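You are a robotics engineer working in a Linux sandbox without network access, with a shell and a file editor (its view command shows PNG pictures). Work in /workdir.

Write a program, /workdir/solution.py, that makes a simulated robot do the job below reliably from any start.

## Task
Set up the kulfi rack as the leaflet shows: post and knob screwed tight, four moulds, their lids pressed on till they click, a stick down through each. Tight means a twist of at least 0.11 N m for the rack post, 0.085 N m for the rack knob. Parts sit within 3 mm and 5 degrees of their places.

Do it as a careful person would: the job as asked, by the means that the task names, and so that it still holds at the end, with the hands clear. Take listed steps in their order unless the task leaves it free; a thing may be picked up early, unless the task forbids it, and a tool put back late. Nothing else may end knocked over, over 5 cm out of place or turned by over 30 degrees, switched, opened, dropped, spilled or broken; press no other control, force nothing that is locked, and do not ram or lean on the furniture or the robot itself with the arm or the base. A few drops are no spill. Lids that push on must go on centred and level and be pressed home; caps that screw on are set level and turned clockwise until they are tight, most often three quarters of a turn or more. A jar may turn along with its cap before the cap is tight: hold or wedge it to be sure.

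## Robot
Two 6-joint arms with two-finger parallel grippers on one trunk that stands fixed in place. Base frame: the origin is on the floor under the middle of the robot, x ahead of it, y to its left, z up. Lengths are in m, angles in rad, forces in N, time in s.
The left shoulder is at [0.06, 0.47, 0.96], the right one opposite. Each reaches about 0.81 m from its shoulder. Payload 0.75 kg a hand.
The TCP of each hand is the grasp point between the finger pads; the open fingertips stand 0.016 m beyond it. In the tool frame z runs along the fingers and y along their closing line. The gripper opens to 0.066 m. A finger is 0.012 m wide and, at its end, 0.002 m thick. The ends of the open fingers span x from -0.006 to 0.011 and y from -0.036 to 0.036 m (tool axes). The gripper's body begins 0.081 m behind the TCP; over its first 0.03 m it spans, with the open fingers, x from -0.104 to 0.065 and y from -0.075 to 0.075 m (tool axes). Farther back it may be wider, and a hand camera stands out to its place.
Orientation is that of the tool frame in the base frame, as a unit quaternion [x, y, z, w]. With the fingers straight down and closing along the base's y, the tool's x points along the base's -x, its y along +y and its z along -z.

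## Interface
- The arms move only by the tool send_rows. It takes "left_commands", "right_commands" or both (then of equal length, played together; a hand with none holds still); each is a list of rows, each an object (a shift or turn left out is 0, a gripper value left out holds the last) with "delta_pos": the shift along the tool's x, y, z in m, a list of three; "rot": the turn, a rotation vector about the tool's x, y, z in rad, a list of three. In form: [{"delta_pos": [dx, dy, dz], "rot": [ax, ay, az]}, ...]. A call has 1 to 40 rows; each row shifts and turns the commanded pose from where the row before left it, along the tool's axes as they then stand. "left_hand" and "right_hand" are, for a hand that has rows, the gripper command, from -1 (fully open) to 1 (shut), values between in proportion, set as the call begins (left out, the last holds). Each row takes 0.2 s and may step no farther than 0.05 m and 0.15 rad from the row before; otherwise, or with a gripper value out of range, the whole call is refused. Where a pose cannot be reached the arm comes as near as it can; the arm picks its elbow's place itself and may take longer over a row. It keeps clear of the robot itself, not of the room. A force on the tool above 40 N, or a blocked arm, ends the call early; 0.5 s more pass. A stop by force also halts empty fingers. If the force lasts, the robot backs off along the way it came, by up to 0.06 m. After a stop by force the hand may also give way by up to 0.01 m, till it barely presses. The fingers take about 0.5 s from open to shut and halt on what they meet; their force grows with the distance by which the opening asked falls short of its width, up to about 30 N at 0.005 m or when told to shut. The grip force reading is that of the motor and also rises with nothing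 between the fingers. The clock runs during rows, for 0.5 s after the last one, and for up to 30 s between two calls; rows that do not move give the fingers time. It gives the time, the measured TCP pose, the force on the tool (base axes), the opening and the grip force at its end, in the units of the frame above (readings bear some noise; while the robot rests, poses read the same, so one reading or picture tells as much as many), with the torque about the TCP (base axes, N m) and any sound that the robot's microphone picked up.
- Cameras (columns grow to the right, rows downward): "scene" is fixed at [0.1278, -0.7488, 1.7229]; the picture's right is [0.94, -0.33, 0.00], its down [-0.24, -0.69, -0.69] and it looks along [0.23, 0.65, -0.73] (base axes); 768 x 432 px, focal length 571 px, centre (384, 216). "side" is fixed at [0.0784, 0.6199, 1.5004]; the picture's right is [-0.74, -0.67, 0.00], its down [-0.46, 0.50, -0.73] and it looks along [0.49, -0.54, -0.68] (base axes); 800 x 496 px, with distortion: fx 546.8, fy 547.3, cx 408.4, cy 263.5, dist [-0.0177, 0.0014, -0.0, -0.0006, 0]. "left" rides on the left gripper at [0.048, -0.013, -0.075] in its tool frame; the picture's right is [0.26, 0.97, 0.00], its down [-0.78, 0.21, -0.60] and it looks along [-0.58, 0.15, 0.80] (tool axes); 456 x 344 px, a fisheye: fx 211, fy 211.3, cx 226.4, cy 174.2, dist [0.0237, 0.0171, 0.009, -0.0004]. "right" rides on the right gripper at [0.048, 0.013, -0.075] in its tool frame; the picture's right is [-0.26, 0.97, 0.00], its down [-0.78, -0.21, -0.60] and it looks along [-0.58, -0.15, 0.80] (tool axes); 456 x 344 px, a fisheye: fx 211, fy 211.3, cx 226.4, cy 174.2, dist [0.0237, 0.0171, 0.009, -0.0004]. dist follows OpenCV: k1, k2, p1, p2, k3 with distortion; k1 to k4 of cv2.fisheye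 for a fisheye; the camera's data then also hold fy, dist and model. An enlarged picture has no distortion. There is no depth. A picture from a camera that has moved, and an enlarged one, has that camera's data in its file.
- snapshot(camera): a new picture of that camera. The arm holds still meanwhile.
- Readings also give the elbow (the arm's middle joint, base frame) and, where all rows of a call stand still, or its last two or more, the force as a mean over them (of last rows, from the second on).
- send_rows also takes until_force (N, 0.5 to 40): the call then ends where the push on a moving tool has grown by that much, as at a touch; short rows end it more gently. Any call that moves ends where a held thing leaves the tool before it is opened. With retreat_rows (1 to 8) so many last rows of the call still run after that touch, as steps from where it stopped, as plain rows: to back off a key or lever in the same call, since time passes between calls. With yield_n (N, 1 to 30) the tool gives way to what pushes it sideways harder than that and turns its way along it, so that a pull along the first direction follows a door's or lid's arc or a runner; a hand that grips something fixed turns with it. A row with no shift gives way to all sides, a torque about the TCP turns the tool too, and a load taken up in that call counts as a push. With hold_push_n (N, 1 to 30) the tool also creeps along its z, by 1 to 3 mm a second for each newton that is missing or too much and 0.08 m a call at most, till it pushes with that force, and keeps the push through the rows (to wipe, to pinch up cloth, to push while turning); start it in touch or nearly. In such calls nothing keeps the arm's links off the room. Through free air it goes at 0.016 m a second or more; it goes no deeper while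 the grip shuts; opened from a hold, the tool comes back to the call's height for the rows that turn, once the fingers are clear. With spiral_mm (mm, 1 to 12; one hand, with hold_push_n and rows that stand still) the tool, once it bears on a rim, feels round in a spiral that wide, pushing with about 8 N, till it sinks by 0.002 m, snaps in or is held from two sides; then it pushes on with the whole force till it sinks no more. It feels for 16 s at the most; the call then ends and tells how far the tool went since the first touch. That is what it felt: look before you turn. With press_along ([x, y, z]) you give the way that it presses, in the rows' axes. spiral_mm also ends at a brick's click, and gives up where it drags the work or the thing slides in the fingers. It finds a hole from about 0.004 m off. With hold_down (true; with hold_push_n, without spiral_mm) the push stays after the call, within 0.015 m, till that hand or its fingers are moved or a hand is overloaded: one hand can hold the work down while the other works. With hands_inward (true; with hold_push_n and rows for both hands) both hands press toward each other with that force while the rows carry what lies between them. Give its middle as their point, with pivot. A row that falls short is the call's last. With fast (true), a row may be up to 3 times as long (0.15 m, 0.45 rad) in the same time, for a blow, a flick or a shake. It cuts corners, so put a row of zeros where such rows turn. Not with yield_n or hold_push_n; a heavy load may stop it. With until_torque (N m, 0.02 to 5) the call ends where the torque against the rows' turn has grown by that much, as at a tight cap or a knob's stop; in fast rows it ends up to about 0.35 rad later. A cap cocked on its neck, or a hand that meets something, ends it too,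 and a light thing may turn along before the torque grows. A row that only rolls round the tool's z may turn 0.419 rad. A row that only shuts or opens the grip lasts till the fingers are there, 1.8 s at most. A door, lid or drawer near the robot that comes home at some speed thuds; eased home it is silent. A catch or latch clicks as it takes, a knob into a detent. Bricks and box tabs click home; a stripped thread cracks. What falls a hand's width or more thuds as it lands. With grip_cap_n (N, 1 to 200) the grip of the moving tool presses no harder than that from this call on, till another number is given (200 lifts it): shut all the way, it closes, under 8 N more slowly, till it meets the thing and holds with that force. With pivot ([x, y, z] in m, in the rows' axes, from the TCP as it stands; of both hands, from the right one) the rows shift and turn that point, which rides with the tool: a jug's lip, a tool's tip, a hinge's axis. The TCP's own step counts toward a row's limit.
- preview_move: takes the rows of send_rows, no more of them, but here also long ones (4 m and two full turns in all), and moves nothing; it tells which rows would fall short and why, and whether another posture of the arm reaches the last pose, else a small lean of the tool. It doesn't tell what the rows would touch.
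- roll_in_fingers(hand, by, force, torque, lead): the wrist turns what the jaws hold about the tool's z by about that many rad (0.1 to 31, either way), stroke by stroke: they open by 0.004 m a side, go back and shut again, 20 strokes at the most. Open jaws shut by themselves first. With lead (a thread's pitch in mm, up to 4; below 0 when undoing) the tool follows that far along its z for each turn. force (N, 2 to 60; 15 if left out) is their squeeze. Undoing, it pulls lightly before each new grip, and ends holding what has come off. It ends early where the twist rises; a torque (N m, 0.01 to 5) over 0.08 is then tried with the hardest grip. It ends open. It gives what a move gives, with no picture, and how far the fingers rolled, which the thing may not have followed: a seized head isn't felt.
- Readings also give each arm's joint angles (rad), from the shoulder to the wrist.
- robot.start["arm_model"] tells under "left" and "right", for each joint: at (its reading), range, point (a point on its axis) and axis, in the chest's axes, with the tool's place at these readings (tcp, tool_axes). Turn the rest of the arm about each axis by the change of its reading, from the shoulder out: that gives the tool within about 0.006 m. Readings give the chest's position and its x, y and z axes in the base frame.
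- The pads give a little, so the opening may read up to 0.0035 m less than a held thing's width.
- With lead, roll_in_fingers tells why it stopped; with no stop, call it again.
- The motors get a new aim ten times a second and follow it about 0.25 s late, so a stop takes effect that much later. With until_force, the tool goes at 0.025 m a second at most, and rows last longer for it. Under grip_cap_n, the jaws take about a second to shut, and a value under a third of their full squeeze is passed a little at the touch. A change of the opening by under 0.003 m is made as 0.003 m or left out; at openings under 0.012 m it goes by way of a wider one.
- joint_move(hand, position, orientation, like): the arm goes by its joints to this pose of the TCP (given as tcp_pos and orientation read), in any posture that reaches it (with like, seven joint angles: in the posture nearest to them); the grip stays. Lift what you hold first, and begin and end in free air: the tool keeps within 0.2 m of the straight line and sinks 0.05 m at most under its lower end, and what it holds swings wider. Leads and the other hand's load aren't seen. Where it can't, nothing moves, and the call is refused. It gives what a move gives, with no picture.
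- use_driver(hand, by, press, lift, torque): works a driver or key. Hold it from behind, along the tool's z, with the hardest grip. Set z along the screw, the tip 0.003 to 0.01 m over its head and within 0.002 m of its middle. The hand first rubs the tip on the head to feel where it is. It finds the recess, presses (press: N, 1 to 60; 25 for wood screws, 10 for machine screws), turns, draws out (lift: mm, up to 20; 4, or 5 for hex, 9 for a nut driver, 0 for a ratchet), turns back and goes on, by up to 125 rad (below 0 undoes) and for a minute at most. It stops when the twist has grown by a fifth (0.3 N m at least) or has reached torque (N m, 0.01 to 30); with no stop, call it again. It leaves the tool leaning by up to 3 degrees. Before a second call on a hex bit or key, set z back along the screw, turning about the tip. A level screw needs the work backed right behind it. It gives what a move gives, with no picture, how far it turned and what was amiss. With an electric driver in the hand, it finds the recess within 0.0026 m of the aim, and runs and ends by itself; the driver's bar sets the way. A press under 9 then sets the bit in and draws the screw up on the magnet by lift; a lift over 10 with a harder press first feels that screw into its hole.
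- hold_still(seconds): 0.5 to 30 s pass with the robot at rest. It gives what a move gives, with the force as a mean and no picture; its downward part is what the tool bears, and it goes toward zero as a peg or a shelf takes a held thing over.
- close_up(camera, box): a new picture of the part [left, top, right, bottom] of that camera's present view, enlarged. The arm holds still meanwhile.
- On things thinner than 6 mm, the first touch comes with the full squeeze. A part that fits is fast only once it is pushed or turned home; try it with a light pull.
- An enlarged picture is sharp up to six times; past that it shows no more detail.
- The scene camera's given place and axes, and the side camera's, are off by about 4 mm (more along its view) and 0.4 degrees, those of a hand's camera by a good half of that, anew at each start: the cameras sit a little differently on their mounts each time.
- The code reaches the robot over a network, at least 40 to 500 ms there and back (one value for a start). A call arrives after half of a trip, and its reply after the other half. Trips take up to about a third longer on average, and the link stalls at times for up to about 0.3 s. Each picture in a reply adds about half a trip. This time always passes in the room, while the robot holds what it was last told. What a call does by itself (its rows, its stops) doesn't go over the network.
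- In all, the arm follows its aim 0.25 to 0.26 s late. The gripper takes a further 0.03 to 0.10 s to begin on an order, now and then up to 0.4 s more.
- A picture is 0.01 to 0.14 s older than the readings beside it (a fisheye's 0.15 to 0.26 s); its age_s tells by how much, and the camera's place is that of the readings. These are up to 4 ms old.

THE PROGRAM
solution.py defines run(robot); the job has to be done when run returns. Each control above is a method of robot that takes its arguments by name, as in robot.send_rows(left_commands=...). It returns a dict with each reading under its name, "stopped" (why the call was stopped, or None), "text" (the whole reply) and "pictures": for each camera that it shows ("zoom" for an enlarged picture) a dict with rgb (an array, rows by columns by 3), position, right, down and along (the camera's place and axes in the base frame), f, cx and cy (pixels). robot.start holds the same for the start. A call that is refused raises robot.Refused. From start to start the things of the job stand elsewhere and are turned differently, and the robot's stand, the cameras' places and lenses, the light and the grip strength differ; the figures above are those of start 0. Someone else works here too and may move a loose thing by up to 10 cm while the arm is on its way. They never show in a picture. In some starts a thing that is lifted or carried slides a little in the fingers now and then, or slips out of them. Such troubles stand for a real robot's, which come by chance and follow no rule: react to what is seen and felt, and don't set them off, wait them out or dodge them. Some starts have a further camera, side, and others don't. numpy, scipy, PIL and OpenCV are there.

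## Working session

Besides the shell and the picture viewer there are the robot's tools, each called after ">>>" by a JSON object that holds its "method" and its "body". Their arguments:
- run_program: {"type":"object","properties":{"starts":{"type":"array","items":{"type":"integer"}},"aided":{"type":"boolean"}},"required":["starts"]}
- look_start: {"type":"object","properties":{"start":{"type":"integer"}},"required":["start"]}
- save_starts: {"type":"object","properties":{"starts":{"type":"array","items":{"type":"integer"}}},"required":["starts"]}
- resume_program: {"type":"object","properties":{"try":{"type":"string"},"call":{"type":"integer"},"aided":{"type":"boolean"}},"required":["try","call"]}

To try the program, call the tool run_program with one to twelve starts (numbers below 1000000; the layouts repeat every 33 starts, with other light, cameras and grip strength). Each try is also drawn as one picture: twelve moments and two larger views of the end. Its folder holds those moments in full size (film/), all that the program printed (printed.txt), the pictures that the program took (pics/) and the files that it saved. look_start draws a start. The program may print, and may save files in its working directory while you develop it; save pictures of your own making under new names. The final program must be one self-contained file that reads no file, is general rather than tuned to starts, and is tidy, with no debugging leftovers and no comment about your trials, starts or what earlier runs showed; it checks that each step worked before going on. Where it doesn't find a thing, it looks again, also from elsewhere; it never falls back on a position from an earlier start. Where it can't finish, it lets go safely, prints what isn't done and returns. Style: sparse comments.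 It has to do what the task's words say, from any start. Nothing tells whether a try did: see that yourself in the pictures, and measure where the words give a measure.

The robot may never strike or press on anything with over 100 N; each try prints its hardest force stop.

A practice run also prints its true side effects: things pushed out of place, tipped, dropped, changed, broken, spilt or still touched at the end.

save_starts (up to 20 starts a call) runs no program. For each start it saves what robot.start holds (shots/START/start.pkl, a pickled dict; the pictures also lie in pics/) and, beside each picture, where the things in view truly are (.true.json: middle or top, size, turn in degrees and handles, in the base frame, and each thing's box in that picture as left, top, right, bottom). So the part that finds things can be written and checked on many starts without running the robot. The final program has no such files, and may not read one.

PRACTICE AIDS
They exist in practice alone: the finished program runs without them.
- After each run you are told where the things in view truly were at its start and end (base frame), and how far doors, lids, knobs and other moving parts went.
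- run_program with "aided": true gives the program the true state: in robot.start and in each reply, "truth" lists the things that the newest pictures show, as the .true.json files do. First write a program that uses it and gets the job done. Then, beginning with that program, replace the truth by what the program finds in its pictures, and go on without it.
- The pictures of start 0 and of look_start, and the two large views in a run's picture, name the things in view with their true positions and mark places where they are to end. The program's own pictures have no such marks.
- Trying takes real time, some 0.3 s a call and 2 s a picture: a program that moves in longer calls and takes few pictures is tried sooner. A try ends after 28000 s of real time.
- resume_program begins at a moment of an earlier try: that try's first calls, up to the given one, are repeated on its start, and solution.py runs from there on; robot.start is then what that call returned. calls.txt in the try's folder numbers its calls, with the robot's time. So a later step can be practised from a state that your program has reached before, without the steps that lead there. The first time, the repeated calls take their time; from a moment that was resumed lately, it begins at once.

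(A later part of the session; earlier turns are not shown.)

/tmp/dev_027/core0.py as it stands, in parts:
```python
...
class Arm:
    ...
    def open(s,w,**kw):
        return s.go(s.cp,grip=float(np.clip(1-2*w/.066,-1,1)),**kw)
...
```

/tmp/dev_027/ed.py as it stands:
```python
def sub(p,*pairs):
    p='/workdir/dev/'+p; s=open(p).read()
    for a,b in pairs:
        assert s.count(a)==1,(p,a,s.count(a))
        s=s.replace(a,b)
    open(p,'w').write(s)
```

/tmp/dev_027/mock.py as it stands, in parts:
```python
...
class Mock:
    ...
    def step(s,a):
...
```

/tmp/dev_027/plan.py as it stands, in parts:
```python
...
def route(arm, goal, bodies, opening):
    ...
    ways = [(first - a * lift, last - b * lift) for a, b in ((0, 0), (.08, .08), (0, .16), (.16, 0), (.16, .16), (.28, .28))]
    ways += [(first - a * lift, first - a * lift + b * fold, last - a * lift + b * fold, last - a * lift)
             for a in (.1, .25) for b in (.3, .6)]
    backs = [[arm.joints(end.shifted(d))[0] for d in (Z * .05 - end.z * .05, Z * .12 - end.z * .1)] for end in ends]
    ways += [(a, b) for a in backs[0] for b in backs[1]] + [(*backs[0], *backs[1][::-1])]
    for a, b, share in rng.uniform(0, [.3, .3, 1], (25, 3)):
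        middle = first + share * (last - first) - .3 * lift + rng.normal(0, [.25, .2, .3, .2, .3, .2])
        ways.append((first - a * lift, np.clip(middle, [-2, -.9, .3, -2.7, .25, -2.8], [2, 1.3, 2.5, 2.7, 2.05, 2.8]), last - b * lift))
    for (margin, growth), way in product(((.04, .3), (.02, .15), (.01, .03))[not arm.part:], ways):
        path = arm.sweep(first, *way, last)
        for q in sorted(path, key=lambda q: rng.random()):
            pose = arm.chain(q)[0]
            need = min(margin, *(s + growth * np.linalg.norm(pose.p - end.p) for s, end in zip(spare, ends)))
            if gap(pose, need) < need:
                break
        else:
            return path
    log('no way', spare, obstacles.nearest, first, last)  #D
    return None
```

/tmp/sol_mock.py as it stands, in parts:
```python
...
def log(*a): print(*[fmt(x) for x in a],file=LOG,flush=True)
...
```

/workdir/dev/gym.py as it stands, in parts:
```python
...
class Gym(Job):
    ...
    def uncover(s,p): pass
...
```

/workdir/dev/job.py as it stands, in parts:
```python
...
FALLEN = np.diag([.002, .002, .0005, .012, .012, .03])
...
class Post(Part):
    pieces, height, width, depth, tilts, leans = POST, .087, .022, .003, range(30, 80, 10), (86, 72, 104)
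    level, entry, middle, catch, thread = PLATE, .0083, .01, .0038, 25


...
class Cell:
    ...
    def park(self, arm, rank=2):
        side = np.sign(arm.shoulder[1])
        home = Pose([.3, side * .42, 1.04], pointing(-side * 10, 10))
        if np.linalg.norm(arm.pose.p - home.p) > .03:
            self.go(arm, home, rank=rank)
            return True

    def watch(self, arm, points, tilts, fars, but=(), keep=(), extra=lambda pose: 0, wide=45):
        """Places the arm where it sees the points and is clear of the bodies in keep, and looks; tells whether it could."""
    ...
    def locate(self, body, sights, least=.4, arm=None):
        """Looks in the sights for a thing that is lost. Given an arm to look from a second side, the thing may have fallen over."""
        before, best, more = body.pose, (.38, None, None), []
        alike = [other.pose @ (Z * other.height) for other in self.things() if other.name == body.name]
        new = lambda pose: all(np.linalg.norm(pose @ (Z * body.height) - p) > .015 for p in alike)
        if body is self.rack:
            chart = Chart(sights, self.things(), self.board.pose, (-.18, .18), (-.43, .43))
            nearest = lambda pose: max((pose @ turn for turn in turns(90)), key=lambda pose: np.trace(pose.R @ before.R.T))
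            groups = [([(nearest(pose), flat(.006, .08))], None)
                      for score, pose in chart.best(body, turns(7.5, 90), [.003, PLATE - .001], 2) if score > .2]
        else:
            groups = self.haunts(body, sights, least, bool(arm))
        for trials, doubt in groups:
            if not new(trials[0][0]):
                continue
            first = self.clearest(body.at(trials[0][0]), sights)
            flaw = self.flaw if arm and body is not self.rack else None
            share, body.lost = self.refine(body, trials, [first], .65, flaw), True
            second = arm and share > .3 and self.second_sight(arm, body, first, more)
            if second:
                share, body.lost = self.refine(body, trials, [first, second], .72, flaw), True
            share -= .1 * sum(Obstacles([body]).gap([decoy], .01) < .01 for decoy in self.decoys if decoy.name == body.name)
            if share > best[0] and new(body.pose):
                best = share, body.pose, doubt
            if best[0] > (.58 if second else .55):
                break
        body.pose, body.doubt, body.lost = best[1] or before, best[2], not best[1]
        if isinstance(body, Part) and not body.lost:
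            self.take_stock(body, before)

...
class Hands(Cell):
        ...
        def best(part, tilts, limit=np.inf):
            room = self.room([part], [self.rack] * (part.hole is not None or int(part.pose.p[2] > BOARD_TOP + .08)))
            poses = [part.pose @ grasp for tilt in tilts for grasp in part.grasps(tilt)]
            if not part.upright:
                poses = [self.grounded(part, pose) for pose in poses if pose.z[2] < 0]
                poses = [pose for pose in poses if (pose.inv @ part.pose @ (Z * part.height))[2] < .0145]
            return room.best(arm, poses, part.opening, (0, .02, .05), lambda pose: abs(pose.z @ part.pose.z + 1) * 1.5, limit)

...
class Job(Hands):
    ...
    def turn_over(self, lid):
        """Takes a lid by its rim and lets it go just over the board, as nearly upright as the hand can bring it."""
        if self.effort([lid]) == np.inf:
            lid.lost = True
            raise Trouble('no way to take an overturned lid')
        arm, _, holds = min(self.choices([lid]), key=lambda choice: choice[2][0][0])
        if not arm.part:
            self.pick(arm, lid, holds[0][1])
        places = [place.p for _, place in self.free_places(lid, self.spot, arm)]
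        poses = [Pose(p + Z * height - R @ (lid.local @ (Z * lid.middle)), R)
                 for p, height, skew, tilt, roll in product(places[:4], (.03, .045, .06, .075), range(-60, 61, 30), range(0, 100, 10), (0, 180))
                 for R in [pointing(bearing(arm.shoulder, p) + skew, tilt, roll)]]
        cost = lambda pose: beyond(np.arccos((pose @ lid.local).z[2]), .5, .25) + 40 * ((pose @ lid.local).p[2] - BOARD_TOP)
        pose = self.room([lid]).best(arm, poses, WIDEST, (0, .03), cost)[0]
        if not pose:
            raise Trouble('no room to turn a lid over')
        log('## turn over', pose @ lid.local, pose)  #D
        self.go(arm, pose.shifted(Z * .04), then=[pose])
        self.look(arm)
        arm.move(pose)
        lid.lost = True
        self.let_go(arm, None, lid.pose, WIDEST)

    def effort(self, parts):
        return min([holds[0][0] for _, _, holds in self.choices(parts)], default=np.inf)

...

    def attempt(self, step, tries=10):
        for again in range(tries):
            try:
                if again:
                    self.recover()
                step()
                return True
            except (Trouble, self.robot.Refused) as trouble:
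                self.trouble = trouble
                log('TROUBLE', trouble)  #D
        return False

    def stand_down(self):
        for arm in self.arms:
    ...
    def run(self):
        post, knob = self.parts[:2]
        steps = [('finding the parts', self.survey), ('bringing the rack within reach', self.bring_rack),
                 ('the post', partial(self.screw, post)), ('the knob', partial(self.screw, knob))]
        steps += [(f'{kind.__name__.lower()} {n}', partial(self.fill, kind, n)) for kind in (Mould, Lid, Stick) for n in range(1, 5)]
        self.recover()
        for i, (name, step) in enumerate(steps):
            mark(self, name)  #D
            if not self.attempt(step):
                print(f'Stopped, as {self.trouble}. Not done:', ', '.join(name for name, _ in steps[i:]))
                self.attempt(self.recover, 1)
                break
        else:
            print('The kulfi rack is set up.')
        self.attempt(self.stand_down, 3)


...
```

```bash
cd /workdir; cat dev/vis.py
```

```text
from collections import namedtuple
from functools import lru_cache, partial
from itertools import product

import numpy as np
import cv2
from scipy.ndimage import gaussian_filter1d, maximum_filter1d
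from scipy.spatial import ConvexHull
from scipy.spatial.transform import Rotation

X, Y, Z = np.eye(3)


def unit(v):
    v = np.asarray(v, float)
    return v / (np.linalg.norm(v, axis=-1, keepdims=True) + 1e-12)


def rot(v):
    return Rotation.from_rotvec(v).as_matrix()


def rotvec(R):
    return Rotation.from_matrix(R).as_rotvec()


def swing(a, b):
    """The shortest turn that takes direction a to direction b."""
    n = np.cross(unit(a), unit(b))
    return rot(unit(n) * np.arctan2(np.linalg.norm(n), unit(a) @ unit(b)))


class Trouble(Exception):
    pass


class Pose:
    def __init__(self, p=(0, 0, 0), R=np.eye(3)):
        self.p, self.R = np.array(p, float), np.array(R, float)

    def __matmul__(self, other):
        if isinstance(other, Pose):
            return Pose(self @ other.p, self.R @ other.R)
        return np.asarray(other, float) @ self.R.T + self.p

    @property
    def inv(self):
        return Pose(-self.p @ self.R, self.R.T)

    @property
    def z(self):
        return self.R[:, 2]

    def shifted(self, d):
        return Pose(self.p + d, self.R)

    def lifted(self, height):
        """Raised across its y axis, so that open fingers come off what lies between them."""
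        return self.shifted(unit(Z - self.R[:, 1] * self.R[2, 1]) * height)

    def twisted(self, t):
        return Pose(self.p + t[:3], rot(t[3:]) @ self.R)

    def twist_to(self, other):
        return np.r_[other.p - self.p, rotvec(other.R @ self.R.T)]

    def toward(self, other, share):
        return self.twisted(share * self.twist_to(other))


# ---------------------------------------------------------------- shapes

OTHER, GREEN, STEEL, WOOD, PINK, BLACK, BAMBOO = range(7)
# log(R/G), log(B/G) and weighted log brightness, all against the green board
TINT = np.array([[.15, .08, 0], [0, 0, 0], [.11, .11, 0], [.32, -.18, -.04], [.56, .29, -.04], [.11, .11, -.38],
                 [.29, -.32, -.06]])


def ring(z, r, at=(0, 0)):
    a = np.linspace(0, 2 * np.pi, int(np.clip(r * 6000 + .4, 24, 130)), endpoint=False)
    return (np.c_[at[0] + r * np.cos(a), at[1] + r * np.sin(a), 0 * a + z],
            np.c_[-np.sin(a), np.cos(a), 0 * a])


def segment(a, b):
    n = int(np.clip(np.linalg.norm(b - a) / .001 + .4, 3, 200))
    return a + (b - a) * ((np.arange(n) + .5) / n)[:, None], np.tile(unit(b - a), (n, 1))


def joined(lines):
    return [np.vstack(part) for part in zip(*lines)]


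class Cone:
    """A frustum along z."""

    def __init__(self, stuff, z0, z1, r0, r1=None, at=(0, 0)):
        self.stuff, self.z0, self.z1, self.r0, self.r1 = stuff, z0, z1, r0, r1 or r0
        self.at, self.slope = np.array([*at, 0]), (self.r1 - r0) / (z1 - z0)
        self.rims = [ring(z0, r0, at), ring(z1, self.r1, at)]
        self.centre, self.radius = self.at + Z * (z0 + z1) / 2, np.hypot((z1 - z0) / 2, max(r0, self.r1))
        rings = np.linspace([z0, r0], [z1, self.r1], min(int((z1 - z0) / .005), 30) + 2)
        self.points = np.vstack([ring(z, r, at)[0][::6] for z, r in rings])

    def edges(self, eye):
        e = eye - self.at
        c = (self.r0 + self.slope * (e[2] - self.z0)) / (np.hypot(e[0], e[1]) + 1e-9)
        lines = list(self.rims)
        for side in (-1, 1) if abs(c) < 1 else ():
            a = np.arctan2(e[1], e[0]) + side * np.arccos(c)
            u = np.array([np.cos(a), np.sin(a), 0])
            lines.append(segment(self.at + u * self.r0 + Z * self.z0, self.at + u * self.r1 + Z * self.z1))
        return joined(lines)

    def hit(self, eye, d):
        e = eye - self.at
        ta, tb = (self.z0 - e[2]) / d[:, 2], (self.z1 - e[2]) / d[:, 2]
        t0, t1 = np.maximum(np.minimum(ta, tb), 0), np.maximum(ta, tb)
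        r, dr = self.r0 + self.slope * (e[2] - self.z0), self.slope * d[:, 2]
        a, b, c = (d[:, :2] ** 2).sum(1) - dr ** 2, d[:, :2] @ e[:2] - r * dr, e[:2] @ e[:2] - r * r
        disc = b * b - a * c
        t = (-b - np.sqrt(np.abs(disc))) / (a + 1e-15)
        t = np.where((disc > 0) & (t > t0), t, np.inf)
        t = np.where((a * t0 + 2 * b) * t0 + c < 0, t0, t)
        return np.where(t < t1, t, np.inf)

    def gap(self, P):
        P = P - self.at
        z = np.clip(P[:, 2], self.z0, self.z1)
        out = np.c_[np.hypot(P[:, 0], P[:, 1]) - self.r0 - self.slope * (z - self.z0),
                    np.maximum(self.z0 - P[:, 2], P[:, 2] - self.z1)]
        return np.linalg.norm(np.maximum(out, 0), axis=1) + np.minimum(out.max(1), 0)


class Hull:
    """A convex solid; with holes, a thin plate in the xy plane."""

    def __init__(self, stuff, points, holes=(), bore=0.):
        self.stuff, self.holes, self.bore = stuff, np.array(holes).reshape(-1, 2), bore
        hull = ConvexHull(points)
        self.planes, P = np.unique(hull.equations.round(7), axis=0), hull.points
        creases = {tuple(sorted(np.delete(hull.simplices[i], k))) for i, near in enumerate(hull.neighbors)
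                   for k, j in enumerate(near) if hull.equations[i, :3] @ hull.equations[j, :3] < .95}
        lines = [segment(P[i], P[j]) for i, j in sorted(creases)]
        lines += [ring(z, bore, at) for at in self.holes for z in (P[:, 2].min(), P[:, 2].max())]
        self.lines, self.centre = joined(lines), (P.min(0) + P.max(0)) / 2
        self.radius, self.points = np.linalg.norm(P - self.centre, axis=1).max(), np.vstack([P, self.lines[0][::5]])

    def edges(self, eye):
        return self.lines

    def hit(self, eye, d):
        rate = d @ self.planes[:, :3].T + 1e-12
        t = -(self.planes[:, :3] @ eye + self.planes[:, 3]) / rate
        t0, t1 = np.where(rate < 0, t, 0).max(1), np.where(rate > 0, t, np.inf).min(1)
        solid = (t0 < t1) & (t1 > 0)
        for at in self.holes:
            solid &= np.maximum(*(np.linalg.norm(eye[:2] + s[:, None] * d[:, :2] - at, axis=1)
                                  for s in (t0, t1))) > self.bore
        return np.where(solid, t0, np.inf)

    def gap(self, P):
        gap = (P @ self.planes[:, :3].T + self.planes[:, 3]).max(1)
        for at in self.holes:
            gap = np.maximum(gap, self.bore - np.linalg.norm(P[:, :2] - at, axis=1))
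        return gap


def box(stuff, xs, ys, zs, **holes):
    return Hull(stuff, [(x, y, z) for x in xs for y in ys for z in zs], **holes)


class Body:
    """Pieces at a pose, which may ride on another body."""
    lost = False

    def __init__(self, name, pieces, pose=Pose(), carrier=None):
        self.name, self.pieces, self.local, self.carrier = name, pieces, pose, carrier

    @property
    def pose(self):
        return self.carrier.pose @ self.local if self.carrier else self.local

    @pose.setter
    def pose(self, pose):
        self.local = self.carrier.pose.inv @ pose if self.carrier else pose

    def ride(self, carrier):
        pose, self.carrier = self.pose, carrier
        self.pose = pose

    def follows(self, other):
        return self is other or bool(self.carrier) and self.carrier.follows(other)

    def at(self, pose):
        return Body(self.name, self.pieces, pose)

    @property
    def points(self):
        return self.pose @ np.vstack([piece.points for piece in self.pieces])


class Obstacles:
    def __init__(self, bodies):
        self.pieces = [(body.pose.inv, piece, body.pose @ piece.points) for body in bodies for piece in body.pieces]
        self.names = [body.name for body in bodies for _ in body.pieces]  #D
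        self.centres = np.array([body.pose @ piece.centre for body in bodies for piece in body.pieces])
        self.radii = np.array([piece.radius for _, piece, _ in self.pieces])

    def gap(self, bodies, enough=.02, least=-1):
        """The clearance of the bodies; it is only worked out between least and enough."""
        gap = enough
        for body in bodies:
            centres = body.pose @ [piece.centre for piece in body.pieces]
            radii, back = np.array([piece.radius for piece in body.pieces]), body.pose.inv
            rough = np.linalg.norm(self.centres[:, None] - centres, axis=2) - self.radii[:, None] - radii
            for i in np.flatnonzero(rough.min(1) < gap):
                into, other, points = self.pieces[i]
                near = [p for p, g in zip(body.pieces, other.gap(into @ centres) - radii) if g < gap]
                if near:
                    found = other.gap(into @ (body.pose @ np.vstack([p.points for p in near]))).min()
                    if other.radius < .15:
                        found = min(found, *(p.gap(back @ points).min() for p in near))
                    if found < gap: self.nearest = self.names[i]  #D
                    gap = min(gap, found)
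                    if gap < least:
                        return gap
        return gap


def cast(bodies, eye, rays):
    """Distance, material and body index of what each ray meets first."""
    far, stuff, which = np.full(len(rays), 9.), np.full(len(rays), OTHER), np.full(len(rays), -1)
    for i, body in enumerate(bodies):
        back = body.pose.inv
        e, d = back @ eye, rays @ back.R.T + 1e-12
        for piece in body.pieces:
            c = piece.centre - e
            near = np.flatnonzero(c @ c - (d @ c) ** 2 < piece.radius ** 2)
            if len(near):
                t = piece.hit(e, d[near])
                first = t < far[near]
                near = near[first]
                far[near], stuff[near], which[near] = t[first], piece.stuff, i
    return far, stuff, which


# ---------------------------------------------------------------- pictures

class View:
    def __init__(self, pic):
        axes = np.array([pic['right'], pic['down'], pic['along']], float).T
        self.read = Pose(pic['position'], Rotation.from_matrix(axes).as_matrix())
        self.f = np.array([pic['f'], pic.get('fy', pic['f'])])
        self.c = np.array([pic['cx'], pic['cy']]) - .5
        self.fisheye = pic.get('model') == 'fisheye'
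        k = np.array(pic.get('dist', np.zeros(4)), float)
        self.k = np.r_[k[3::-1] if self.fisheye else k[1::-1], 1]
        self.rgb = cv2.GaussianBlur(np.asarray(pic['rgb'], np.float32), (0, 0), .6)
        self.size = np.array(self.rgb.shape[1::-1])
        L = np.log(self.rgb + 10)
        self.tint = np.dstack([L[..., 0] - L[..., 1], L[..., 2] - L[..., 1], .3 * L[..., 1]])
        greenish = (self.tint[..., :2] @ [1, .75] < -.13) & (self.tint[..., 0] < .03) & (self.rgb[..., 1] > 90)
        self.board = np.median(self.tint[greenish], 0) if greenish.sum() > 200 else np.array([-.1, -.2, 1.55])

    def px(self, Q):
        """Pixels of points given in the camera's frame."""
        r = np.hypot(Q[..., 0], Q[..., 1]) + 1e-12
        t = np.arctan2(r, Q[..., 2])
        t = np.minimum(t, 1.7) if self.fisheye else np.tan(np.minimum(t, 1.2))
        return Q[..., :2] * (t * np.polyval(self.k, t * t) / r)[..., None] * self.f + self.c

    def rays(self, uv):
        n = (np.asarray(uv, float) - self.c) / self.f
        t = d = np.hypot(n[..., 0], n[..., 1]) + 1e-12
        for _ in range(10):
            t = .4 * t + .6 * d / np.polyval(self.k, t * t)
        t = t if self.fisheye else np.arctan(t)
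        return np.concatenate([n * (np.sin(t) / d)[..., None], np.cos(t)[..., None]], -1)

    def shows(self, uv, margin=2):
        inside = ((uv >= margin) & (uv < self.size - 1 - margin)).all(-1)
        return inside & (np.linalg.norm(uv - self.c, axis=-1) < 236) if self.fisheye else inside

    def likeness(self, uv, stuff):
        """How much the picture looks like that material at these pixels, from 0 to 1."""
        u, v = np.clip(np.round(uv), 0, self.size - 1).astype(int).T
        tint = np.minimum(self.tint[v, u] - self.board, [1, 1, 0])
        if stuff == BAMBOO:
            return np.clip(tint @ [-4.6, -8, 0], 0, 1) * np.clip(tint[:, 0] / .12, 0, 1)
        worth = np.exp(-(((tint[:, None] - TINT[GREEN:BAMBOO]) * [1, 1, .6]) ** 2).sum(2) / .005) + 1e-300
        return worth[:, stuff - 1] / worth.sum(1)

    def sample(self, image, uv):
        return cv2.remap(image, uv.astype(np.float32), None, cv2.INTER_CUBIC, borderMode=cv2.BORDER_REPLICATE)


class Outline:
    """The visible outlines of some bodies in one view, and the picture's edges across them."""
    STEP = .5

    def __init__(self, view, camera, bodies, traced, reach):
        eye, found = camera.p, []
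        for i in traced:
            body = bodies[i]
            P, T = joined([piece.edges(body.pose.inv @ eye) for piece in body.pieces])
            found.append((body.pose @ P, T @ body.pose.R.T, np.full((len(P), 1), i)))
        P, T, owner = joined(found)
        Q = camera.inv @ P
        uv = view.px(Q)
        keep = np.flatnonzero(view.shows(uv, 4))
        keep = keep[cast(bodies, eye, unit(P[keep] - eye))[0] > np.linalg.norm(Q[keep], axis=1) - .001]
        along = view.px(Q[keep] + 1e-5 * T[keep] @ camera.R) - uv[keep]
        normal = unit(along)[:, ::-1] * [1, -1]
        (da, a, ia), (db, b, ib) = (cast(bodies, eye, view.rays(uv[keep] + s * normal) @ camera.R.T) for s in (-.4, .4))
        outline = ((ia != ib) | (a != b) | (np.abs(da - db) > .005)) & ~((a == BLACK) & (b == BLACK))
        chosen = np.flatnonzero(outline)
        chosen = chosen[np.unique((uv[keep][chosen] // 3) @ [1, 4096], return_index=True)[1]]
        keep, normal = keep[chosen], normal[chosen]
        a, b = (cast(bodies, eye, view.rays(uv[keep] + s * normal) @ camera.R.T)[1] for s in (-2, 2))
        clear = (a == BLACK) | (b == BLACK)
        clear = ~clear | np.array([bodies[i].pieces[0].stuff == BLACK for i in owner[keep, 0]], bool)
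        keep, normal, a, b = keep[clear], normal[clear], a[clear], b[clear]
        self.P, self.owner, self.uv = P[keep], owner[keep, 0], uv[keep]
        self.keep = keep  #D
        # pixels across the outline for each metre that a point moves
        self.gain = np.stack([((view.px(Q[keep] + 1e-6 * e) - self.uv) * normal).sum(1) for e in camera.R], 1) * 1e6
        self.offsets = np.arange(-reach - 2, reach + 2.1, self.STEP)
        if not len(keep):
            self.score = self.place = np.zeros((0, len(self.offsets)))
            return
        grid = self.uv[:, None] + self.offsets[:, None] * normal[:, None]
        side = normal[:, None, ::-1] * [1, -1]
        rgb, tint = (sum(view.sample(image, grid + s * side) for s in (-1, 0, 1)) / 3 for image in (view.rgb, view.tint))
        slope = np.linalg.norm(np.gradient(rgb, self.STEP, axis=1), axis=2)
        before, after = np.roll(slope, 1, 1), np.roll(slope, -1, 1)
        peak = (slope > before) & (slope >= after) & view.shows(grid)
        peak[:, :4] = peak[:, -4:] = False
        self.place = self.offsets + self.STEP * .5 * peak * (after - before) / (np.abs(before + after - 2 * slope) + 1e-6)
        expected = TINT[a] - TINT[b]
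        match = ((np.roll(tint, 4, 1) - np.roll(tint, -4, 1)) @ expected[..., None])[..., 0]
        match = np.clip(1.05 * match / ((expected ** 2).sum(1)[:, None] + 1e-9), 0, 1)
        match[(a == b) | (a == OTHER) | (b == OTHER)] = .5
        match = np.maximum(match, .5 * ((a == STEEL) | (b == STEEL))[:, None])
        strength = slope / (rgb.mean(2) + 40)
        self.score = peak * match * strength ** 2 / (strength ** 2 + .05 ** 2)


class Fit:
    """Refines poses against the edges in some shots, each a (view, camera, bodies); a camera is a Body without pieces.

    free maps cameras and bodies, carriers first, to matrices whose columns are the twists of one standard deviation.
    """

    def __init__(self, shots, free, traced):
        self.shots, self.free, (_, self.camera, self.bodies) = shots, free, shots[0]
        self.traced = [i for i, body in enumerate(self.bodies) if body in traced]
        self.origin = {body: body.local for body in free}
        ends = np.cumsum([0] + [A.shape[1] for A in free.values()])
        self.span = {body: slice(*ends[i:i + 2]) for i, body in enumerate(free)}
        self.x, self.cov = np.zeros(ends[-1]), np.eye(ends[-1])
        self.search()
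        for reach, blurs in ((7, (3, 2, 1.5)), (4, (1.5, 1, .8)), (3, (.9, .7, .6))):
            self.trace(reach)
            self.settle(blurs)

    def place(self, x):
        self.x = x
        for body, A in self.free.items():
            body.local = self.origin[body]
            body.pose = body.pose.twisted(A @ x[self.span[body]])

    def trace(self, reach):
        outlines = [Outline(view, camera.pose, bodies, self.traced, reach) for view, camera, bodies in self.shots]
        self.outlines = outlines  #D
        P, gain, self.owner, self.score, self.where = (np.concatenate([getattr(outline, name) for outline in outlines])
                                                       for name in ('P', 'gain', 'owner', 'score', 'place'))
        self.shot = np.repeat(range(len(outlines)), [len(outline.P) for outline in outlines])
        self.offsets, self.J = outlines[0].offsets, np.zeros((len(P), len(self.x)))
        for body, A in self.free.items():
            sign = (np.array([other.follows(body) for other in self.bodies], float)[self.owner]
                    - np.array([camera is body for _, camera, _ in self.shots])[self.shot])
            self.J[:, self.span[body]] = sign[:, None] * np.c_[gain, np.cross(P - body.pose.p, gain)] @ A

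    def search(self):
        self.trace(1)
        if len(self.J) < 8:
            return
        spread = np.percentile(np.linalg.norm(self.J, axis=1), 80)
        if spread < 1.2:
            return
        self.trace(int(min(3.5 * spread + 3, 60)))
        pick = np.arange(0, len(self.J), 1 + len(self.J) // 400)
        J, rng = self.J[pick], np.random.default_rng(0)
        mean, cov = np.zeros(len(self.x)), 1.5 * np.eye(len(self.x))
        for blur in np.geomspace(max(spread / 3, 1.5), 1.5, 5) / Outline.STEP:
            field = gaussian_filter1d(maximum_filter1d(self.score[pick], 2 * int(blur) + 1, axis=1), blur / 2, axis=1)
            field[:, [0, -1]] = field.mean(1, keepdims=True)
            tries = rng.multivariate_normal(mean, cov, 1500)
            cell = np.clip((tries @ J.T - self.offsets[0]) / Outline.STEP + .5, 0, len(self.offsets) - 1).astype(int)
            worth = field[np.arange(len(J)), cell].mean(1) - .004 * (tries ** 2).sum(1)
            best = tries[np.argsort(-worth)[:40]]
            mean, cov = best[:12].mean(0), 1.5 * np.atleast_2d(np.cov(best.T)) + 1e-6 * np.eye(len(mean))
        self.place(mean)

    def settle(self, blurs):
        step = np.zeros(len(self.x))
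        for blur in np.repeat(blurs, 3):
            miss = self.where - (self.J @ step)[:, None]
            w = self.score ** 2 * np.exp(-.5 * (miss / blur) ** 2)
            miss = (w * miss).sum(1) / (w.sum(1) + 1e-12)
            weight = w.sum(1) / (w.sum(1) + .08)
            Jw = self.J.T * weight / (1.6 * blur) ** 2
            self.cov = np.linalg.inv(Jw @ self.J + np.eye(len(step)))
            step = step + self.cov @ (Jw @ miss - self.x - step)
        self.weight = weight
        self.miss = miss  #D
        self.place(self.x + step)

    def seen(self, body):
        """The share of the body's outline that the pictures bear out."""
        weights = [self.weight[(self.owner == self.bodies.index(body)) & (self.shot == i)] for i in range(len(self.shots))]
        return np.mean([mine.sum() / (len(mine) + 4) for mine in weights])

    def belies(self, body, least):
        return (self.owner == self.bodies.index(body)).sum() > 40 and self.seen(body) < least

    def covariance(self, body):
        A, s = self.free[body], self.span[body]
        return A @ self.cov[s, s] @ A.T


class Sight(namedtuple('Sight', 'view camera hands')):
    """A view with its camera's pose and the robot's own parts as they stood."""

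    def find(self, P, bodies, steep=-1):
        """Which of the points are in sight, with the sine of the look down at them at least steep, and their pixels."""
        uv, way = self.view.px(self.camera.inv @ P), P - self.camera.p
        i = np.flatnonzero(self.view.shows(uv) & (unit(way) @ -Z > steep))
        i = i[cast(bodies + self.hands, self.camera.p, unit(way[i]))[0] > np.linalg.norm(way[i], axis=1)]
        return i, uv[i]


class Chart:
    """A grid over the bench on which the colours in some sights are gathered; the known bodies hide parts of it."""

    def __init__(self, sights, bodies, origin, xs, ys, cell=.003, steep=.4):
        self.sights, self.bodies, self.cell, self.origin, self.steep, self.layers = sights, bodies, cell, origin, steep, {}
        self.grid = np.stack(np.meshgrid(np.arange(*xs, cell), np.arange(*ys, cell), [0.], indexing='ij'), -1)[:, :, 0]

    def layer(self, height, stuff):
        """The likeness to a material at that height, and whether it could be seen."""
        if (height, stuff) not in self.layers:
            P = self.origin @ (self.grid.reshape(-1, 3) + Z * height)
            total, weight = np.zeros((2, len(P)))
            for sight in self.sights:
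                i, uv = sight.find(P, self.bodies, self.steep)
                behind = cast(self.bodies + sight.hands, sight.camera.p, unit(P[i] - sight.camera.p))[1]
                new = np.linalg.norm(TINT[behind] - TINT[stuff], axis=1) > .06
                i, uv = i[new], uv[new]
                near = np.linalg.norm(P[i] - sight.camera.p, axis=1) ** -3
                total[i] += sight.view.likeness(uv, stuff) * near
                weight[i] += near
            self.layers[height, stuff] = [a.reshape(self.grid.shape[:2]).astype(np.float32)
                                          for a in (total / (weight + 1e-9), weight > 0)]
        return self.layers[height, stuff]

    def match(self, body, heights, rim):
        """How well the body fits at each cell: its cross-sections have its colour, a rim round them has not."""
        n = int((np.linalg.norm(body.points[:, :2], axis=1).max() + rim) / self.cell) + 1
        P = np.mgrid[-n:n + 1, -n:n + 1, :1].reshape(3, -1).T * self.cell
        score = 0
        for height in heights:
            gap = np.min([piece.gap(body.pose.inv @ (P + Z * height)) for piece in body.pieces], 0).reshape(2 * n + 1, -1)
            for sign, kernel in (1, gap < .0005), (-1, (gap > .004) & (gap < rim)):
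                like, seen = (cv2.filter2D(image, -1, kernel / max(kernel.sum(), 1), borderType=cv2.BORDER_CONSTANT)
                              for image in self.layer(height, body.pieces[0].stuff))
                score = score + sign * like / (seen * .7 + .3) / len(heights)
        return score

    def best(self, body, rests, heights, count=1, rim=.012):
        """The best matches as (score, pose) for a body that rests in one of these ways, no two in one place."""
        scores, found = np.array([self.match(body.at(rest), heights, rim) for rest in rests]), []
        for _ in range(count):
            k, i, j = np.unravel_index(scores.argmax(), scores.shape)
            found.append((scores[k, i, j], self.origin @ rests[k].shifted(self.grid[i, j])))
            scores[:, np.linalg.norm(self.grid - self.grid[i, j], axis=2) < .042] = -1
        return found
```

```bash
cd /workdir; cat dev/ed.py dev/ev.sh dev/ctx.sh dev/mockall.sh; ls runs | tail -20; sh dev/ctx.sh 027_start1016 'was stopped' 6 3 1 260
```

```text
def sub(p,*pairs):
    p='/workdir/dev/'+p; s=open(p).read()
    for a,b in pairs:
        assert s.count(a)==1,(p,a,s.count(a))
        s=s.replace(a,b)
    open(p,'w').write(s)
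# ev.sh RUNGLOB : compact event list
for d in /workdir/runs/$1*; do echo "== ${d##*/}"; grep -E 'HOOK|TROUBLE|## LOC|## GYM|## clear|## turn|MOVED|Error' $d/log.txt | grep -v 'left the fingers.*xx' | sed -E 's/ z\[[^]]*\]//g; s/^## //; s/TROUBLE (the|a)?/T/; s/true \(+/@/; s/\)+//g' | awk '/LOST$/{k=$2" "$6" "$7" "$8; if(k==last){n++;next}; last=k} !/LOST$|not to be found/{last=""} /not to be found/{if(nf++)next} {if(n)printf " (+%d)",n; n=0; printf "\n%s",substr($0,1,100)}'; echo; done
# ctx.sh RUN PATTERN before after [nth] [width]
f=$(ls /workdir/runs/$1*/log.txt | head -1); n=$(grep -nE "$2" $f | sed -n "${5:-1}p" | cut -d: -f1); sed -n "$((n-$3)),$((n+$4))p" $f | sed -E 's/ z\[-?0.0 -?0.0 1.0\]//g; s/ Tz [-0-9.]+//' | cut -c1-${6:-150}
export OMP_NUM_THREADS=1 OPENBLAS_NUM_THREADS=1; cp /workdir/solution.py /tmp/sol_mock.py; mkdir -p /tmp/mock
echo "$@" | tr ' ' '\n' | xargs -P2 -I{} sh -c 'timeout 1200 python3 /workdir/dev/mock.py {} > /tmp/mock/{}.out 2>&1'
025_start62
025_start7
025_start8
026_start35
027_start1001
027_start1008
027_start1009
027_start1011
027_start1012
027_start1014
027_start1015
027_start1016
027_start1018
027_start1020
027_start995
027_start996
028_start1
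028_start13
028_start16
028_start62
 . 917 r send 4 open 0.000 [574.6 -272 873.3] lag [-2 3 -7] F [-7 -2 2] op 3.6 26
 . 920 r send 11 [574.9 -273 929.8] lag [-2 1 -33] F [-3 0 -7] op 3.6 27
pic 196 r  [-0.1 0.2 0.5] [0 -0.1 0] 508 0.81 (stick <[579.4 -269.4 798.3] z[-0.022 -0.009 1.0]> 83 0.83)
 . 926 l send 21 [303.5 419.8 1042] lag [4 0 -4] F [9 -2 4] op 65.5 0
  go miss [-3 0 -2 4 8 9] q [-0.21 -0.3 1.92 0.01 1.34 -0.04]
 . 929 r send 29 [340.7 -75.6 1170] lag [4 -31 116] F [-1 -4 0] op 3.6 26 right hand out of reach, approached as far as the arm can: row 16 (row 16: the arm is stretched; short by 0.01 m and 0.035 rad)
TROUBLE the right arm was stopped
 . 930 r sync True [340.7 -75.3 1170] lag [2 6 -15] F [1 4 0] op 3.6 26
plan Stick right 0 ((-0 r) (-0 r) (0 r))
 . 936 r send 22 [306.7 -135.2 1037] lag [-1 -1 1] F [1 2 6] op 3.6 26
```

```bash
cd /workdir; cat > /tmp/e.py <<'EOF'
exec(open('/workdir/dev/ed.py').read())
sub('plan.py',
("""    for (margin, growth), way in product(""","""    ways = [way for way in ways if all(q[2] >= min(first[2], last[2], .5) for q in way)]
    for (margin, growth), way in product("""))
sub('job.py',
("range(30, 80, 10), (86, 72, 104)","range(30, 80, 10), (86, 72, 104, 0)"),
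("[first, second], .72, flaw)","[first, second], .8, flaw)"),
("""            if best[0] > (.58 if second else .55):
""","""            if best[0] > (.75 if second and doubt is not FALLEN else .58 if second else .55):
"""),
("""        if self.effort([lid]) == np.inf:
            lid.lost = True
""","""        self.uncover([lid])
        if self.effort([lid]) == np.inf:
            lid.lost = True
"""),
("""                self.trouble = trouble
                log('TROUBLE', trouble)  #D
        return False
""","""                log('TROUBLE', trouble)  #D
                last = trouble
        return last
"""),
("""                step()
                return True
""","""                step()
                return None
"""),
("""    def attempt(self, step, tries=10):
""","""    def attempt(self, step, tries=10):
        \"\"\"Tries a step till it works; returns what kept it from that, if anything.\"\"\"
"""),
("""            if not self.attempt(step):
                print(f'Stopped, as {self.trouble}. Not done:',""","""            trouble = self.attempt(step)
            if trouble:
                print(f'Stopped, as {trouble}. Not done:',"""),
)
EOF
python3 /tmp/e.py; grep -n 'attempt\|\.trouble' dev/gym.py dev/mock.py; cat dev/mock.py | head -130
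```

```text
dev/gym.py:31:        s.recover(); s.attempt(s.survey); s.attempt(s.bring_rack); res=[]
dev/gym.py:35:            if not s.attempt(partial(s.take,kind),3): res.append(kind.__name__+'?'); s.attempt(s.recover,1); continue
dev/gym.py:38:                s.attempt(partial(s.drop,*s.got),1); s.attempt(s.recover,1); t=NOW[0]
dev/gym.py:39:                ok=s.attempt(partial(s.take,kind),6); log('## GYM',kind.__name__,ok,round(NOW[0]-t)); res.append(kind.__name__+'-+'[ok])
dev/gym.py:40:                s.attempt(s.recover,1)
dev/gym.py:42:            if s.left.part or s.right.part: s.attempt(partial(s.put_aside,[],s.spot),2); s.attempt(s.recover,1)
dev/gym.py:43:            if not s.attempt(s.set_right,2) or not ok:
dev/gym.py:44:                s.attempt(s.recover,1)
"""Offline stand-in: python3 dev/mock.py START  (runs /workdir/solution.py in /tmp/mock/START)"""
import sys,os,pickle,json,glob,time,copy
import numpy as np, cv2
N=int(sys.argv[1]); D=f'/tmp/mock/{N}'; os.makedirs(D,exist_ok=True); os.chdir(D)
exec(compile(open('/tmp/sol_mock.py').read(),'/tmp/sol_mock.py','exec'))
rng=np.random.default_rng(N)
COL=np.array([[150,140,130],[120,160,125],[135,160,140],[160,155,100],[190,145,150],[25,28,28],[150,150,82]],float)
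class Mock:
    class Refused(Exception): pass
    def __init__(s):
        s.start=pickle.load(open(f'/workdir/shots/{N%33}/start.pkl','rb')); s.t=0; s.cpu=time.process_time(); s.used=0
        th={}
        for f in glob.glob(f'/workdir/shots/{N%33}/pics/*.true.json'):
            for t in json.load(open(f))['things']: th[(t['name'],tuple(t['centre']))]=t
        T=list(th.values()); B=[t for t in T if t['name']=='green parts board'][0]['centre']; s.B=B=Pose([B[0],B[1],.742])
        s.fixed=[Body(n,p,B) for n,p in (('board',BOARD),('table',TABLE),('blocks',BLOCKS),('cradles',CRADLES),('backdrop',BACKDROP))]+[Body('stand',STAND)]
        s.rack=Body('rack',RACK,B@Pose([.05,0,0])); s.parts=[k(B@p) for k in (Post,Mould,Stick) for p in STORES[k.__name__.lower()]]
        for t in T:
            c=np.array(t['centre'])
            if t['name']=='rack knob': s.parts.append(Knob(Pose([c[0],c[1],.742])))
            if t['name']=='mould lid': R=rot(Y*np.radians(t['tilt'])); s.parts.append(Lid(Pose(c-.011*R[:,2],R)))
        assert len(s.parts)==14,len(s.parts)
        for p in s.parts: p.snapped=False; p.turned=0
        s.A={}
        for n in ('left','right'):
            a=s.A[n]=Arm(s,n); a.q=a.angles.copy(); a.aim=a.read; a.op=a.opening; a.held=None; a.tz=0; a.cmd=-1
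            a.err=rng.normal(0,1,len(a.state))*a.SPREAD*.8; a.err[16:]=0; a.err[6:10]*=.3; a.hand=Body('h',[],a.corrected(a.read,a.err))
        s.hits=set()
    def tick(s,dt):
        c=time.process_time(); s.t+=dt+.3+c-s.cpu; s.used+=c-s.cpu
    def reply(s,**k):
        r=dict(stopped=None,text=s.__dict__.pop('sound',''),time_s=s.t,pictures={}); r.update(k)
        for n,a in s.A.items():
            r.update({n+'_tcp_pos':a.read.p.tolist(),n+'_orientation':Rotation.from_matrix(a.read.R).as_quat().tolist(),n+'_force':[0,0,0],n+'_wrist_torque':[0,0,round(a.tz,2)],
              n+'_opening':a.op,n+'_grasp_force':30*(a.cmd>.99),n+'_joint angles':[0]*7})
        s.cpu=time.process_time(); return r
    def seat(s,p):
        holes=[(0,0)] if isinstance(p,(Post,Knob)) else HOLES
        return min((s.rack.pose@Pose([*h,p.level]) for h in holes),key=lambda q:apart(q.p,p.pose.p))
    def floor(s,p):
        seat=s.seat(p); off=apart(seat.p,p.pose@p.foot)
        if off<.02 and p.pose.z[2]>.95:
            if off>{'mould':.012,'stick':.005}.get(p.name,.002): return seat.p[2]+p.entry,None
            up=(p.entry-p.catch)*(1-p.turned/p.thread) if hasattr(p,'thread') else .003*(p.name=='lid' and not p.snapped)
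            return seat.p[2]+up,seat
        if p.name=='stick' and apart(p.pose.p,s.B@STORES['post'][0].p)<.005: return .742,None
        return (.742 if p.name in('lid','knob') and p.pose.z[2]>.999 else .72),None
    def step(s,a):
        q,far=a.joints(a.aim); assert far<.62,('reach',far)
        sag,band=a.play(a.q); band=np.array(band); old=a.hand.pose; q5=a.q[5]
        a.q=np.clip(a.q,q-sag-band,q-sag+band); a.read=a.chain(a.q)[0]; p=a.held; a.tz=0
        a.hand.pose=a.corrected(a.read,a.err)
        if p is s.rack: s.rack.pose=Pose([*p.pose.p[:2],.742],swing(p.pose.z,Z)@p.pose.R)
        elif p and p.carrier is s.rack:
            d=a.q[5]-q5; p.turned+=d; over=max(p.turned-p.thread,0); p.turned-=over
            s.rack.pose=s.rack.pose@Pose(R=about(2,-over)); a.tz=.25 if over else .03
            p.local=Pose(Z*(p.level+(p.entry-p.catch)*(1-p.turned/p.thread)))
        elif p:
            if p.name=='lid' and getattr(p,'eng',None) and p.pose.p[2]<p.eng.p[2]+p.entry:
                a.read=a.read.shifted((p.eng.p-p.pose.p)*[1,1,0]); a.q=a.joints(a.read)[0]; a.hand.pose=a.corrected(a.read,a.err)
            z,seat=s.floor(p); up=z-p.pose.p[2]; p.eng=seat if seat and p.pose.p[2]<seat.p[2]+p.entry else None
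            if up>.006 and seat and p.name=='lid' and not p.snapped: p.snapped=True; s.sound='heard: snap'; up-=.003
            if up>0: a.read=a.read.shifted(Z*up); a.q=a.joints(a.read)[0]; a.hand.pose=a.corrected(a.read,a.err)
        o=s.A['left' if a.name=='right' else 'right']
        near=[b for b in s.fixed+[s.rack]+s.parts if b is not p and not (p and p.carrier is s.rack and b is s.rack)]+o.bodies(o.hand.pose,o.op)
        O=Obstacles(near)
        for b in a.bodies(a.hand.pose,a.op)+([p] if p and p is not s.rack and not s.floor(p)[1] and p.pose.p[2]>.79 else []):
            g=O.gap([b],.001)
            if g<-.001 and (round(s.t),b.name,O.nearest) not in s.hits: s.hits.add((round(s.t),b.name,O.nearest)); log('   HIT',a.name,b.name,O.nearest,g*1000)
    def grip(s,a,cmd):
        a.cmd=cmd; want=(1-cmd)/2*.066
        if a.held and want>a.op:
            p,a.held=a.held,None
            if p is s.rack: p.ride(None)
            elif p.carrier is not s.rack:
                z,seat=s.floor(p); p.ride(s.rack if seat else None); log('   RELEASE',p.name,bool(seat),(p.pose.p[2]-z)*1000)
                p.pose=Pose([*(seat or p.pose).p[:2],z if seat else .742])
                if p.name=='stick' and not seat: p.pose=s.B@STORES['post'][0]@Pose(R=about(2,rng.uniform(0,6)))@Pose(-X*.004,about(1,.27))
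        if not a.held and cmd>.99:
            for p in s.parts:
                c=a.hand.pose.inv@(p.pose@(Z*p.height))
                if np.linalg.norm(c*[1,.5,.5]-[.002,0,.004])<.009:
                    log('   GRASP',p.name,c*1000); a.held=p; a.op=p.width-.0012
                    if not (p.carrier is s.rack and p.name in('post','knob')): p.ride(a.hand); p.local=p.local.shifted(-Y*c[1]).twisted(np.r_[0,0,0,rng.normal(0,.015,3)])
                    return
            c=s.rack.pose.inv@a.hand.pose.p
            if abs(c[2]-PLATE)<.02 and np.hypot(*c[:2])<.06: a.held=s.rack; s.rack.ride(a.hand); a.op=.0333; return
        if not a.held: a.op=want
    def send_rows(s,**k):
        (n,a),=[(n,a) for n,a in s.A.items() if n+'_commands' in k]; rows=k[n+'_commands']; s.tick(.2*len(rows)+.5)
        assert 1<=len(rows)<=40; json.dumps(k)
        if n+'_hand' in k: s.grip(a,k[n+'_hand'])
        for r in rows:
            w=np.array(r['rot']); assert np.linalg.norm(r['delta_pos'])<=.05 and np.linalg.norm(w)<=(.419 if np.hypot(*w[:2])<1e-6 else .15),r
            a.aim=a.aim@Pose(r['delta_pos'],rot(w)); s.step(a)
        return s.reply()
    def joint_move(s,hand,position,orientation,like):
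        s.tick(1); a=s.A[hand]; a.aim=Pose(position,Rotation.from_quat(orientation).as_matrix()); s.step(a); return s.reply()
    def shot(s,a,pic,size):
        v=View({**pic,'rgb':np.zeros((size[1],size[0],3))}); cam=a.hand.pose@a.eye(a.err); read=a.read@a.mount
        uv=np.mgrid[:size[1],:size[0]].reshape(2,-1).T[:,::-1]; o=s.A['left' if a.name=='right' else 'right']
        far,stuff,which=cast(s.fixed+[s.rack]+s.parts+[Body('f',fingers(a.op),a.hand.pose)]+o.bodies(o.hand.pose,o.op),cam.p,v.rays(uv)@cam.R.T)
        im=(COL[stuff]*np.r_[np.ones(3),.85,1,1,1,1+.15*np.sin(np.arange(30)*2.4)][which][:,None]).reshape(size[1],size[0],3)
        P=(v.rays(uv)@cam.R.T*far[:,None]).reshape(size[1],size[0],3); n=unit(1e3*np.cross(1e3*np.gradient(P,axis=0),np.gradient(P,axis=1)))
        im*=np.where(stuff.reshape(size[::-1])==STEEL,.55+.6*abs(n@[.5,.3,.8]),.7+.35*abs(n[...,2]))[...,None]
        im=np.clip(cv2.GaussianBlur(im,(0,0),.7)+rng.normal(0,2,im.shape),0,255).astype(np.uint8)
        return {**pic,'rgb':im,'position':read.p.tolist(),'right':read.R[:,0].tolist(),'down':read.R[:,1].tolist(),'along':read.R[:,2].tolist()}
    def snapshot(s,camera):
        s.tick(.2)
        return s.reply(pictures={camera:s.start['pictures'][camera] if camera=='scene' else s.shot(s.A[camera],s.start['pictures'][camera],(456,344))})
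    def close_up(s,camera,box):
        s.tick(.2); a=s.A[camera]; l,t,r,b=box; assert 0<=l<r<=456 and 0<=t<b<=344,box
        d=a.lens.rays([[l,t],[r,b],[l,b],[r,t]]); n=d[:,:2]/np.maximum(d[:,2:],.2); f=456/np.ptp(n,axis=0).max(); c=228-f*(n.max(0)+n.min(0))/2
        return s.reply(pictures={'zoom':s.shot(a,dict(f=f,cx=c[0],cy=c[1],position=[0,0,0],right=X,down=Y,along=Z),(456,456))})
M=Mock()
try: run(M)
finally:
    ok=sum(p.carrier is M.rack and (p.name!='lid' or p.snapped) and p.turned>=getattr(p,'thread',0) for p in M.parts)
    print('MOCK',N,'placed',ok,'t',round(M.t),'cpu',round(M.used),'pics',len(REC),'hits',len(M.hits))
```

```bash
cd /workdir; ls runs/027_start1016; sed -n 60,66p runs/027_start1016/calls.txt | cut -c1-400; wc runs/027_start1016/calls.txt; cat runs/027_start1016/printed.txt; ls runs/027_start1016/pics | head -5; ls runs/027_start1016/pics | wc -l; du -sh runs; df -h /workdir | tail -1
```

```text
calls.txt
film
film.png
log.txt
pics
printed.txt
rec.pkl
solution.py
60 111.2 s close_up
61 112.8 s send_rows
62 112.9 s snapshot
63 113.3 s close_up
64 114.8 s send_rows
65 115.0 s snapshot
66 115.4 s close_up
  619  2476 13270 runs/027_start1016/calls.txt
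The kulfi rack is set up.
000_left.json
000_left.png
000_right.json
000_right.png
000_scene.json
488
3.4G	runs
/dev/vda        252G  5.2G   76G   7% /
```

```bash
cd /workdir; sh dev/ev.sh 027_ | cut -c1-110
```

```text
== 027_start1001

== 027_start1008

clear lid <[343.1 -3.1 742.0]> right <[364.2 -345.5 742.0]> 0.686
clear lid <[371.5 -120.0 742.0]> right <[464.0 -405.8 742.0]> 0.605
T lid did not go in
T stick did not go in
T stick did not go in
T stick did not go in
T stick did not go in
T stick did not go in
== 027_start1009

clear lid <[329.6 -81.5 742.0]> right <[406.7 -242.8 742.0]> 0.367
T stick did not go in
== 027_start1011

clear lid <[521.0 -187.1 742.0]> right <[431.4 -257.6 742.0]> 0.262
clear lid <[389.6 -70.1 742.1]> right <[331.4 -257.5 742.0]> 0.393
MOVED knob <[390.9 215.7 742.0]>
clear stick <[581.3 -317.8 742.0]> right <[356.8 132.5 742.0]> 0.89
T lid is not where it was
T lid did not go in
== 027_start1012

clear lid <[383.1 -137.1 742.0]> right <[383.1 -264.5 742.0]> 0.255
clear knob <[340.3 25.8 742.0]> left <[323.4 95.5 742.0]> 0.314
MOVED knob <[340.3 25.8 742.0]>
T knob has moved
clear knob <[360.4 -52.8 742.0]> left <[323.4 95.5 742.0]> 0.544
T fingers missed the knob
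clear knob <[358.4 -52.4 742.0]> left <[323.4 95.5 742.0]> 0.542
== 027_start1014

clear knob <[331.9 -36.8 742.0]> left <[322.2 164.3 742.0]> 0.426
T right arm was stopped
T stick did not go in
== 027_start1015

clear lid <[329.5 -24.9 742.0]> right <[410.6 -291.1 742.0]> 0.557
T lid is not where it was
clear lid <[420.5 -179.5 742.0]> right <[430.4 -251.0 742.0]> 0.185
clear knob <[397.0 31.1 742.0]> left <[328.7 88.5 742.0]> 0.399
clear lid <[336.6 -92.8 741.9]> right <[470.9 -350.8 742.0]> 0.616
T lid did not go in
T stick did not go in
== 027_start1016

clear lid <[358.2 -80.0 742.0]> right <[448.0 -331.4 742.0]> 0.553
T lid is not where it was
T right arm was stopped
== 027_start1018

clear lid <[268.4 -62.2 742.0]> right <[264.5 -214.9 742.0]> 0.306
clear lid <[440.1 -152.5 742.0]> right <[384.6 -234.6 742.0]> 0.198
MOVED knob <[287.7 106.9 742.0]>
T knob has moved
T knob is not where it was
T mould has left the fingers
== 027_start1020

clear lid <[302.0 -167.4 742.0]> right <[264.2 -230.6 742.0]> 0.154
== 027_start995

T lid did not go in
== 027_start996

clear lid <[266.3 -148.8 741.9]> right <[279.0 -225.0 742.0]> 0.154
T right arm was stopped
clear stick <[529.0 -230.8 742.0]> right <[305.4 184.9 742.0]> 1.17
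T fingers missed the stick
```

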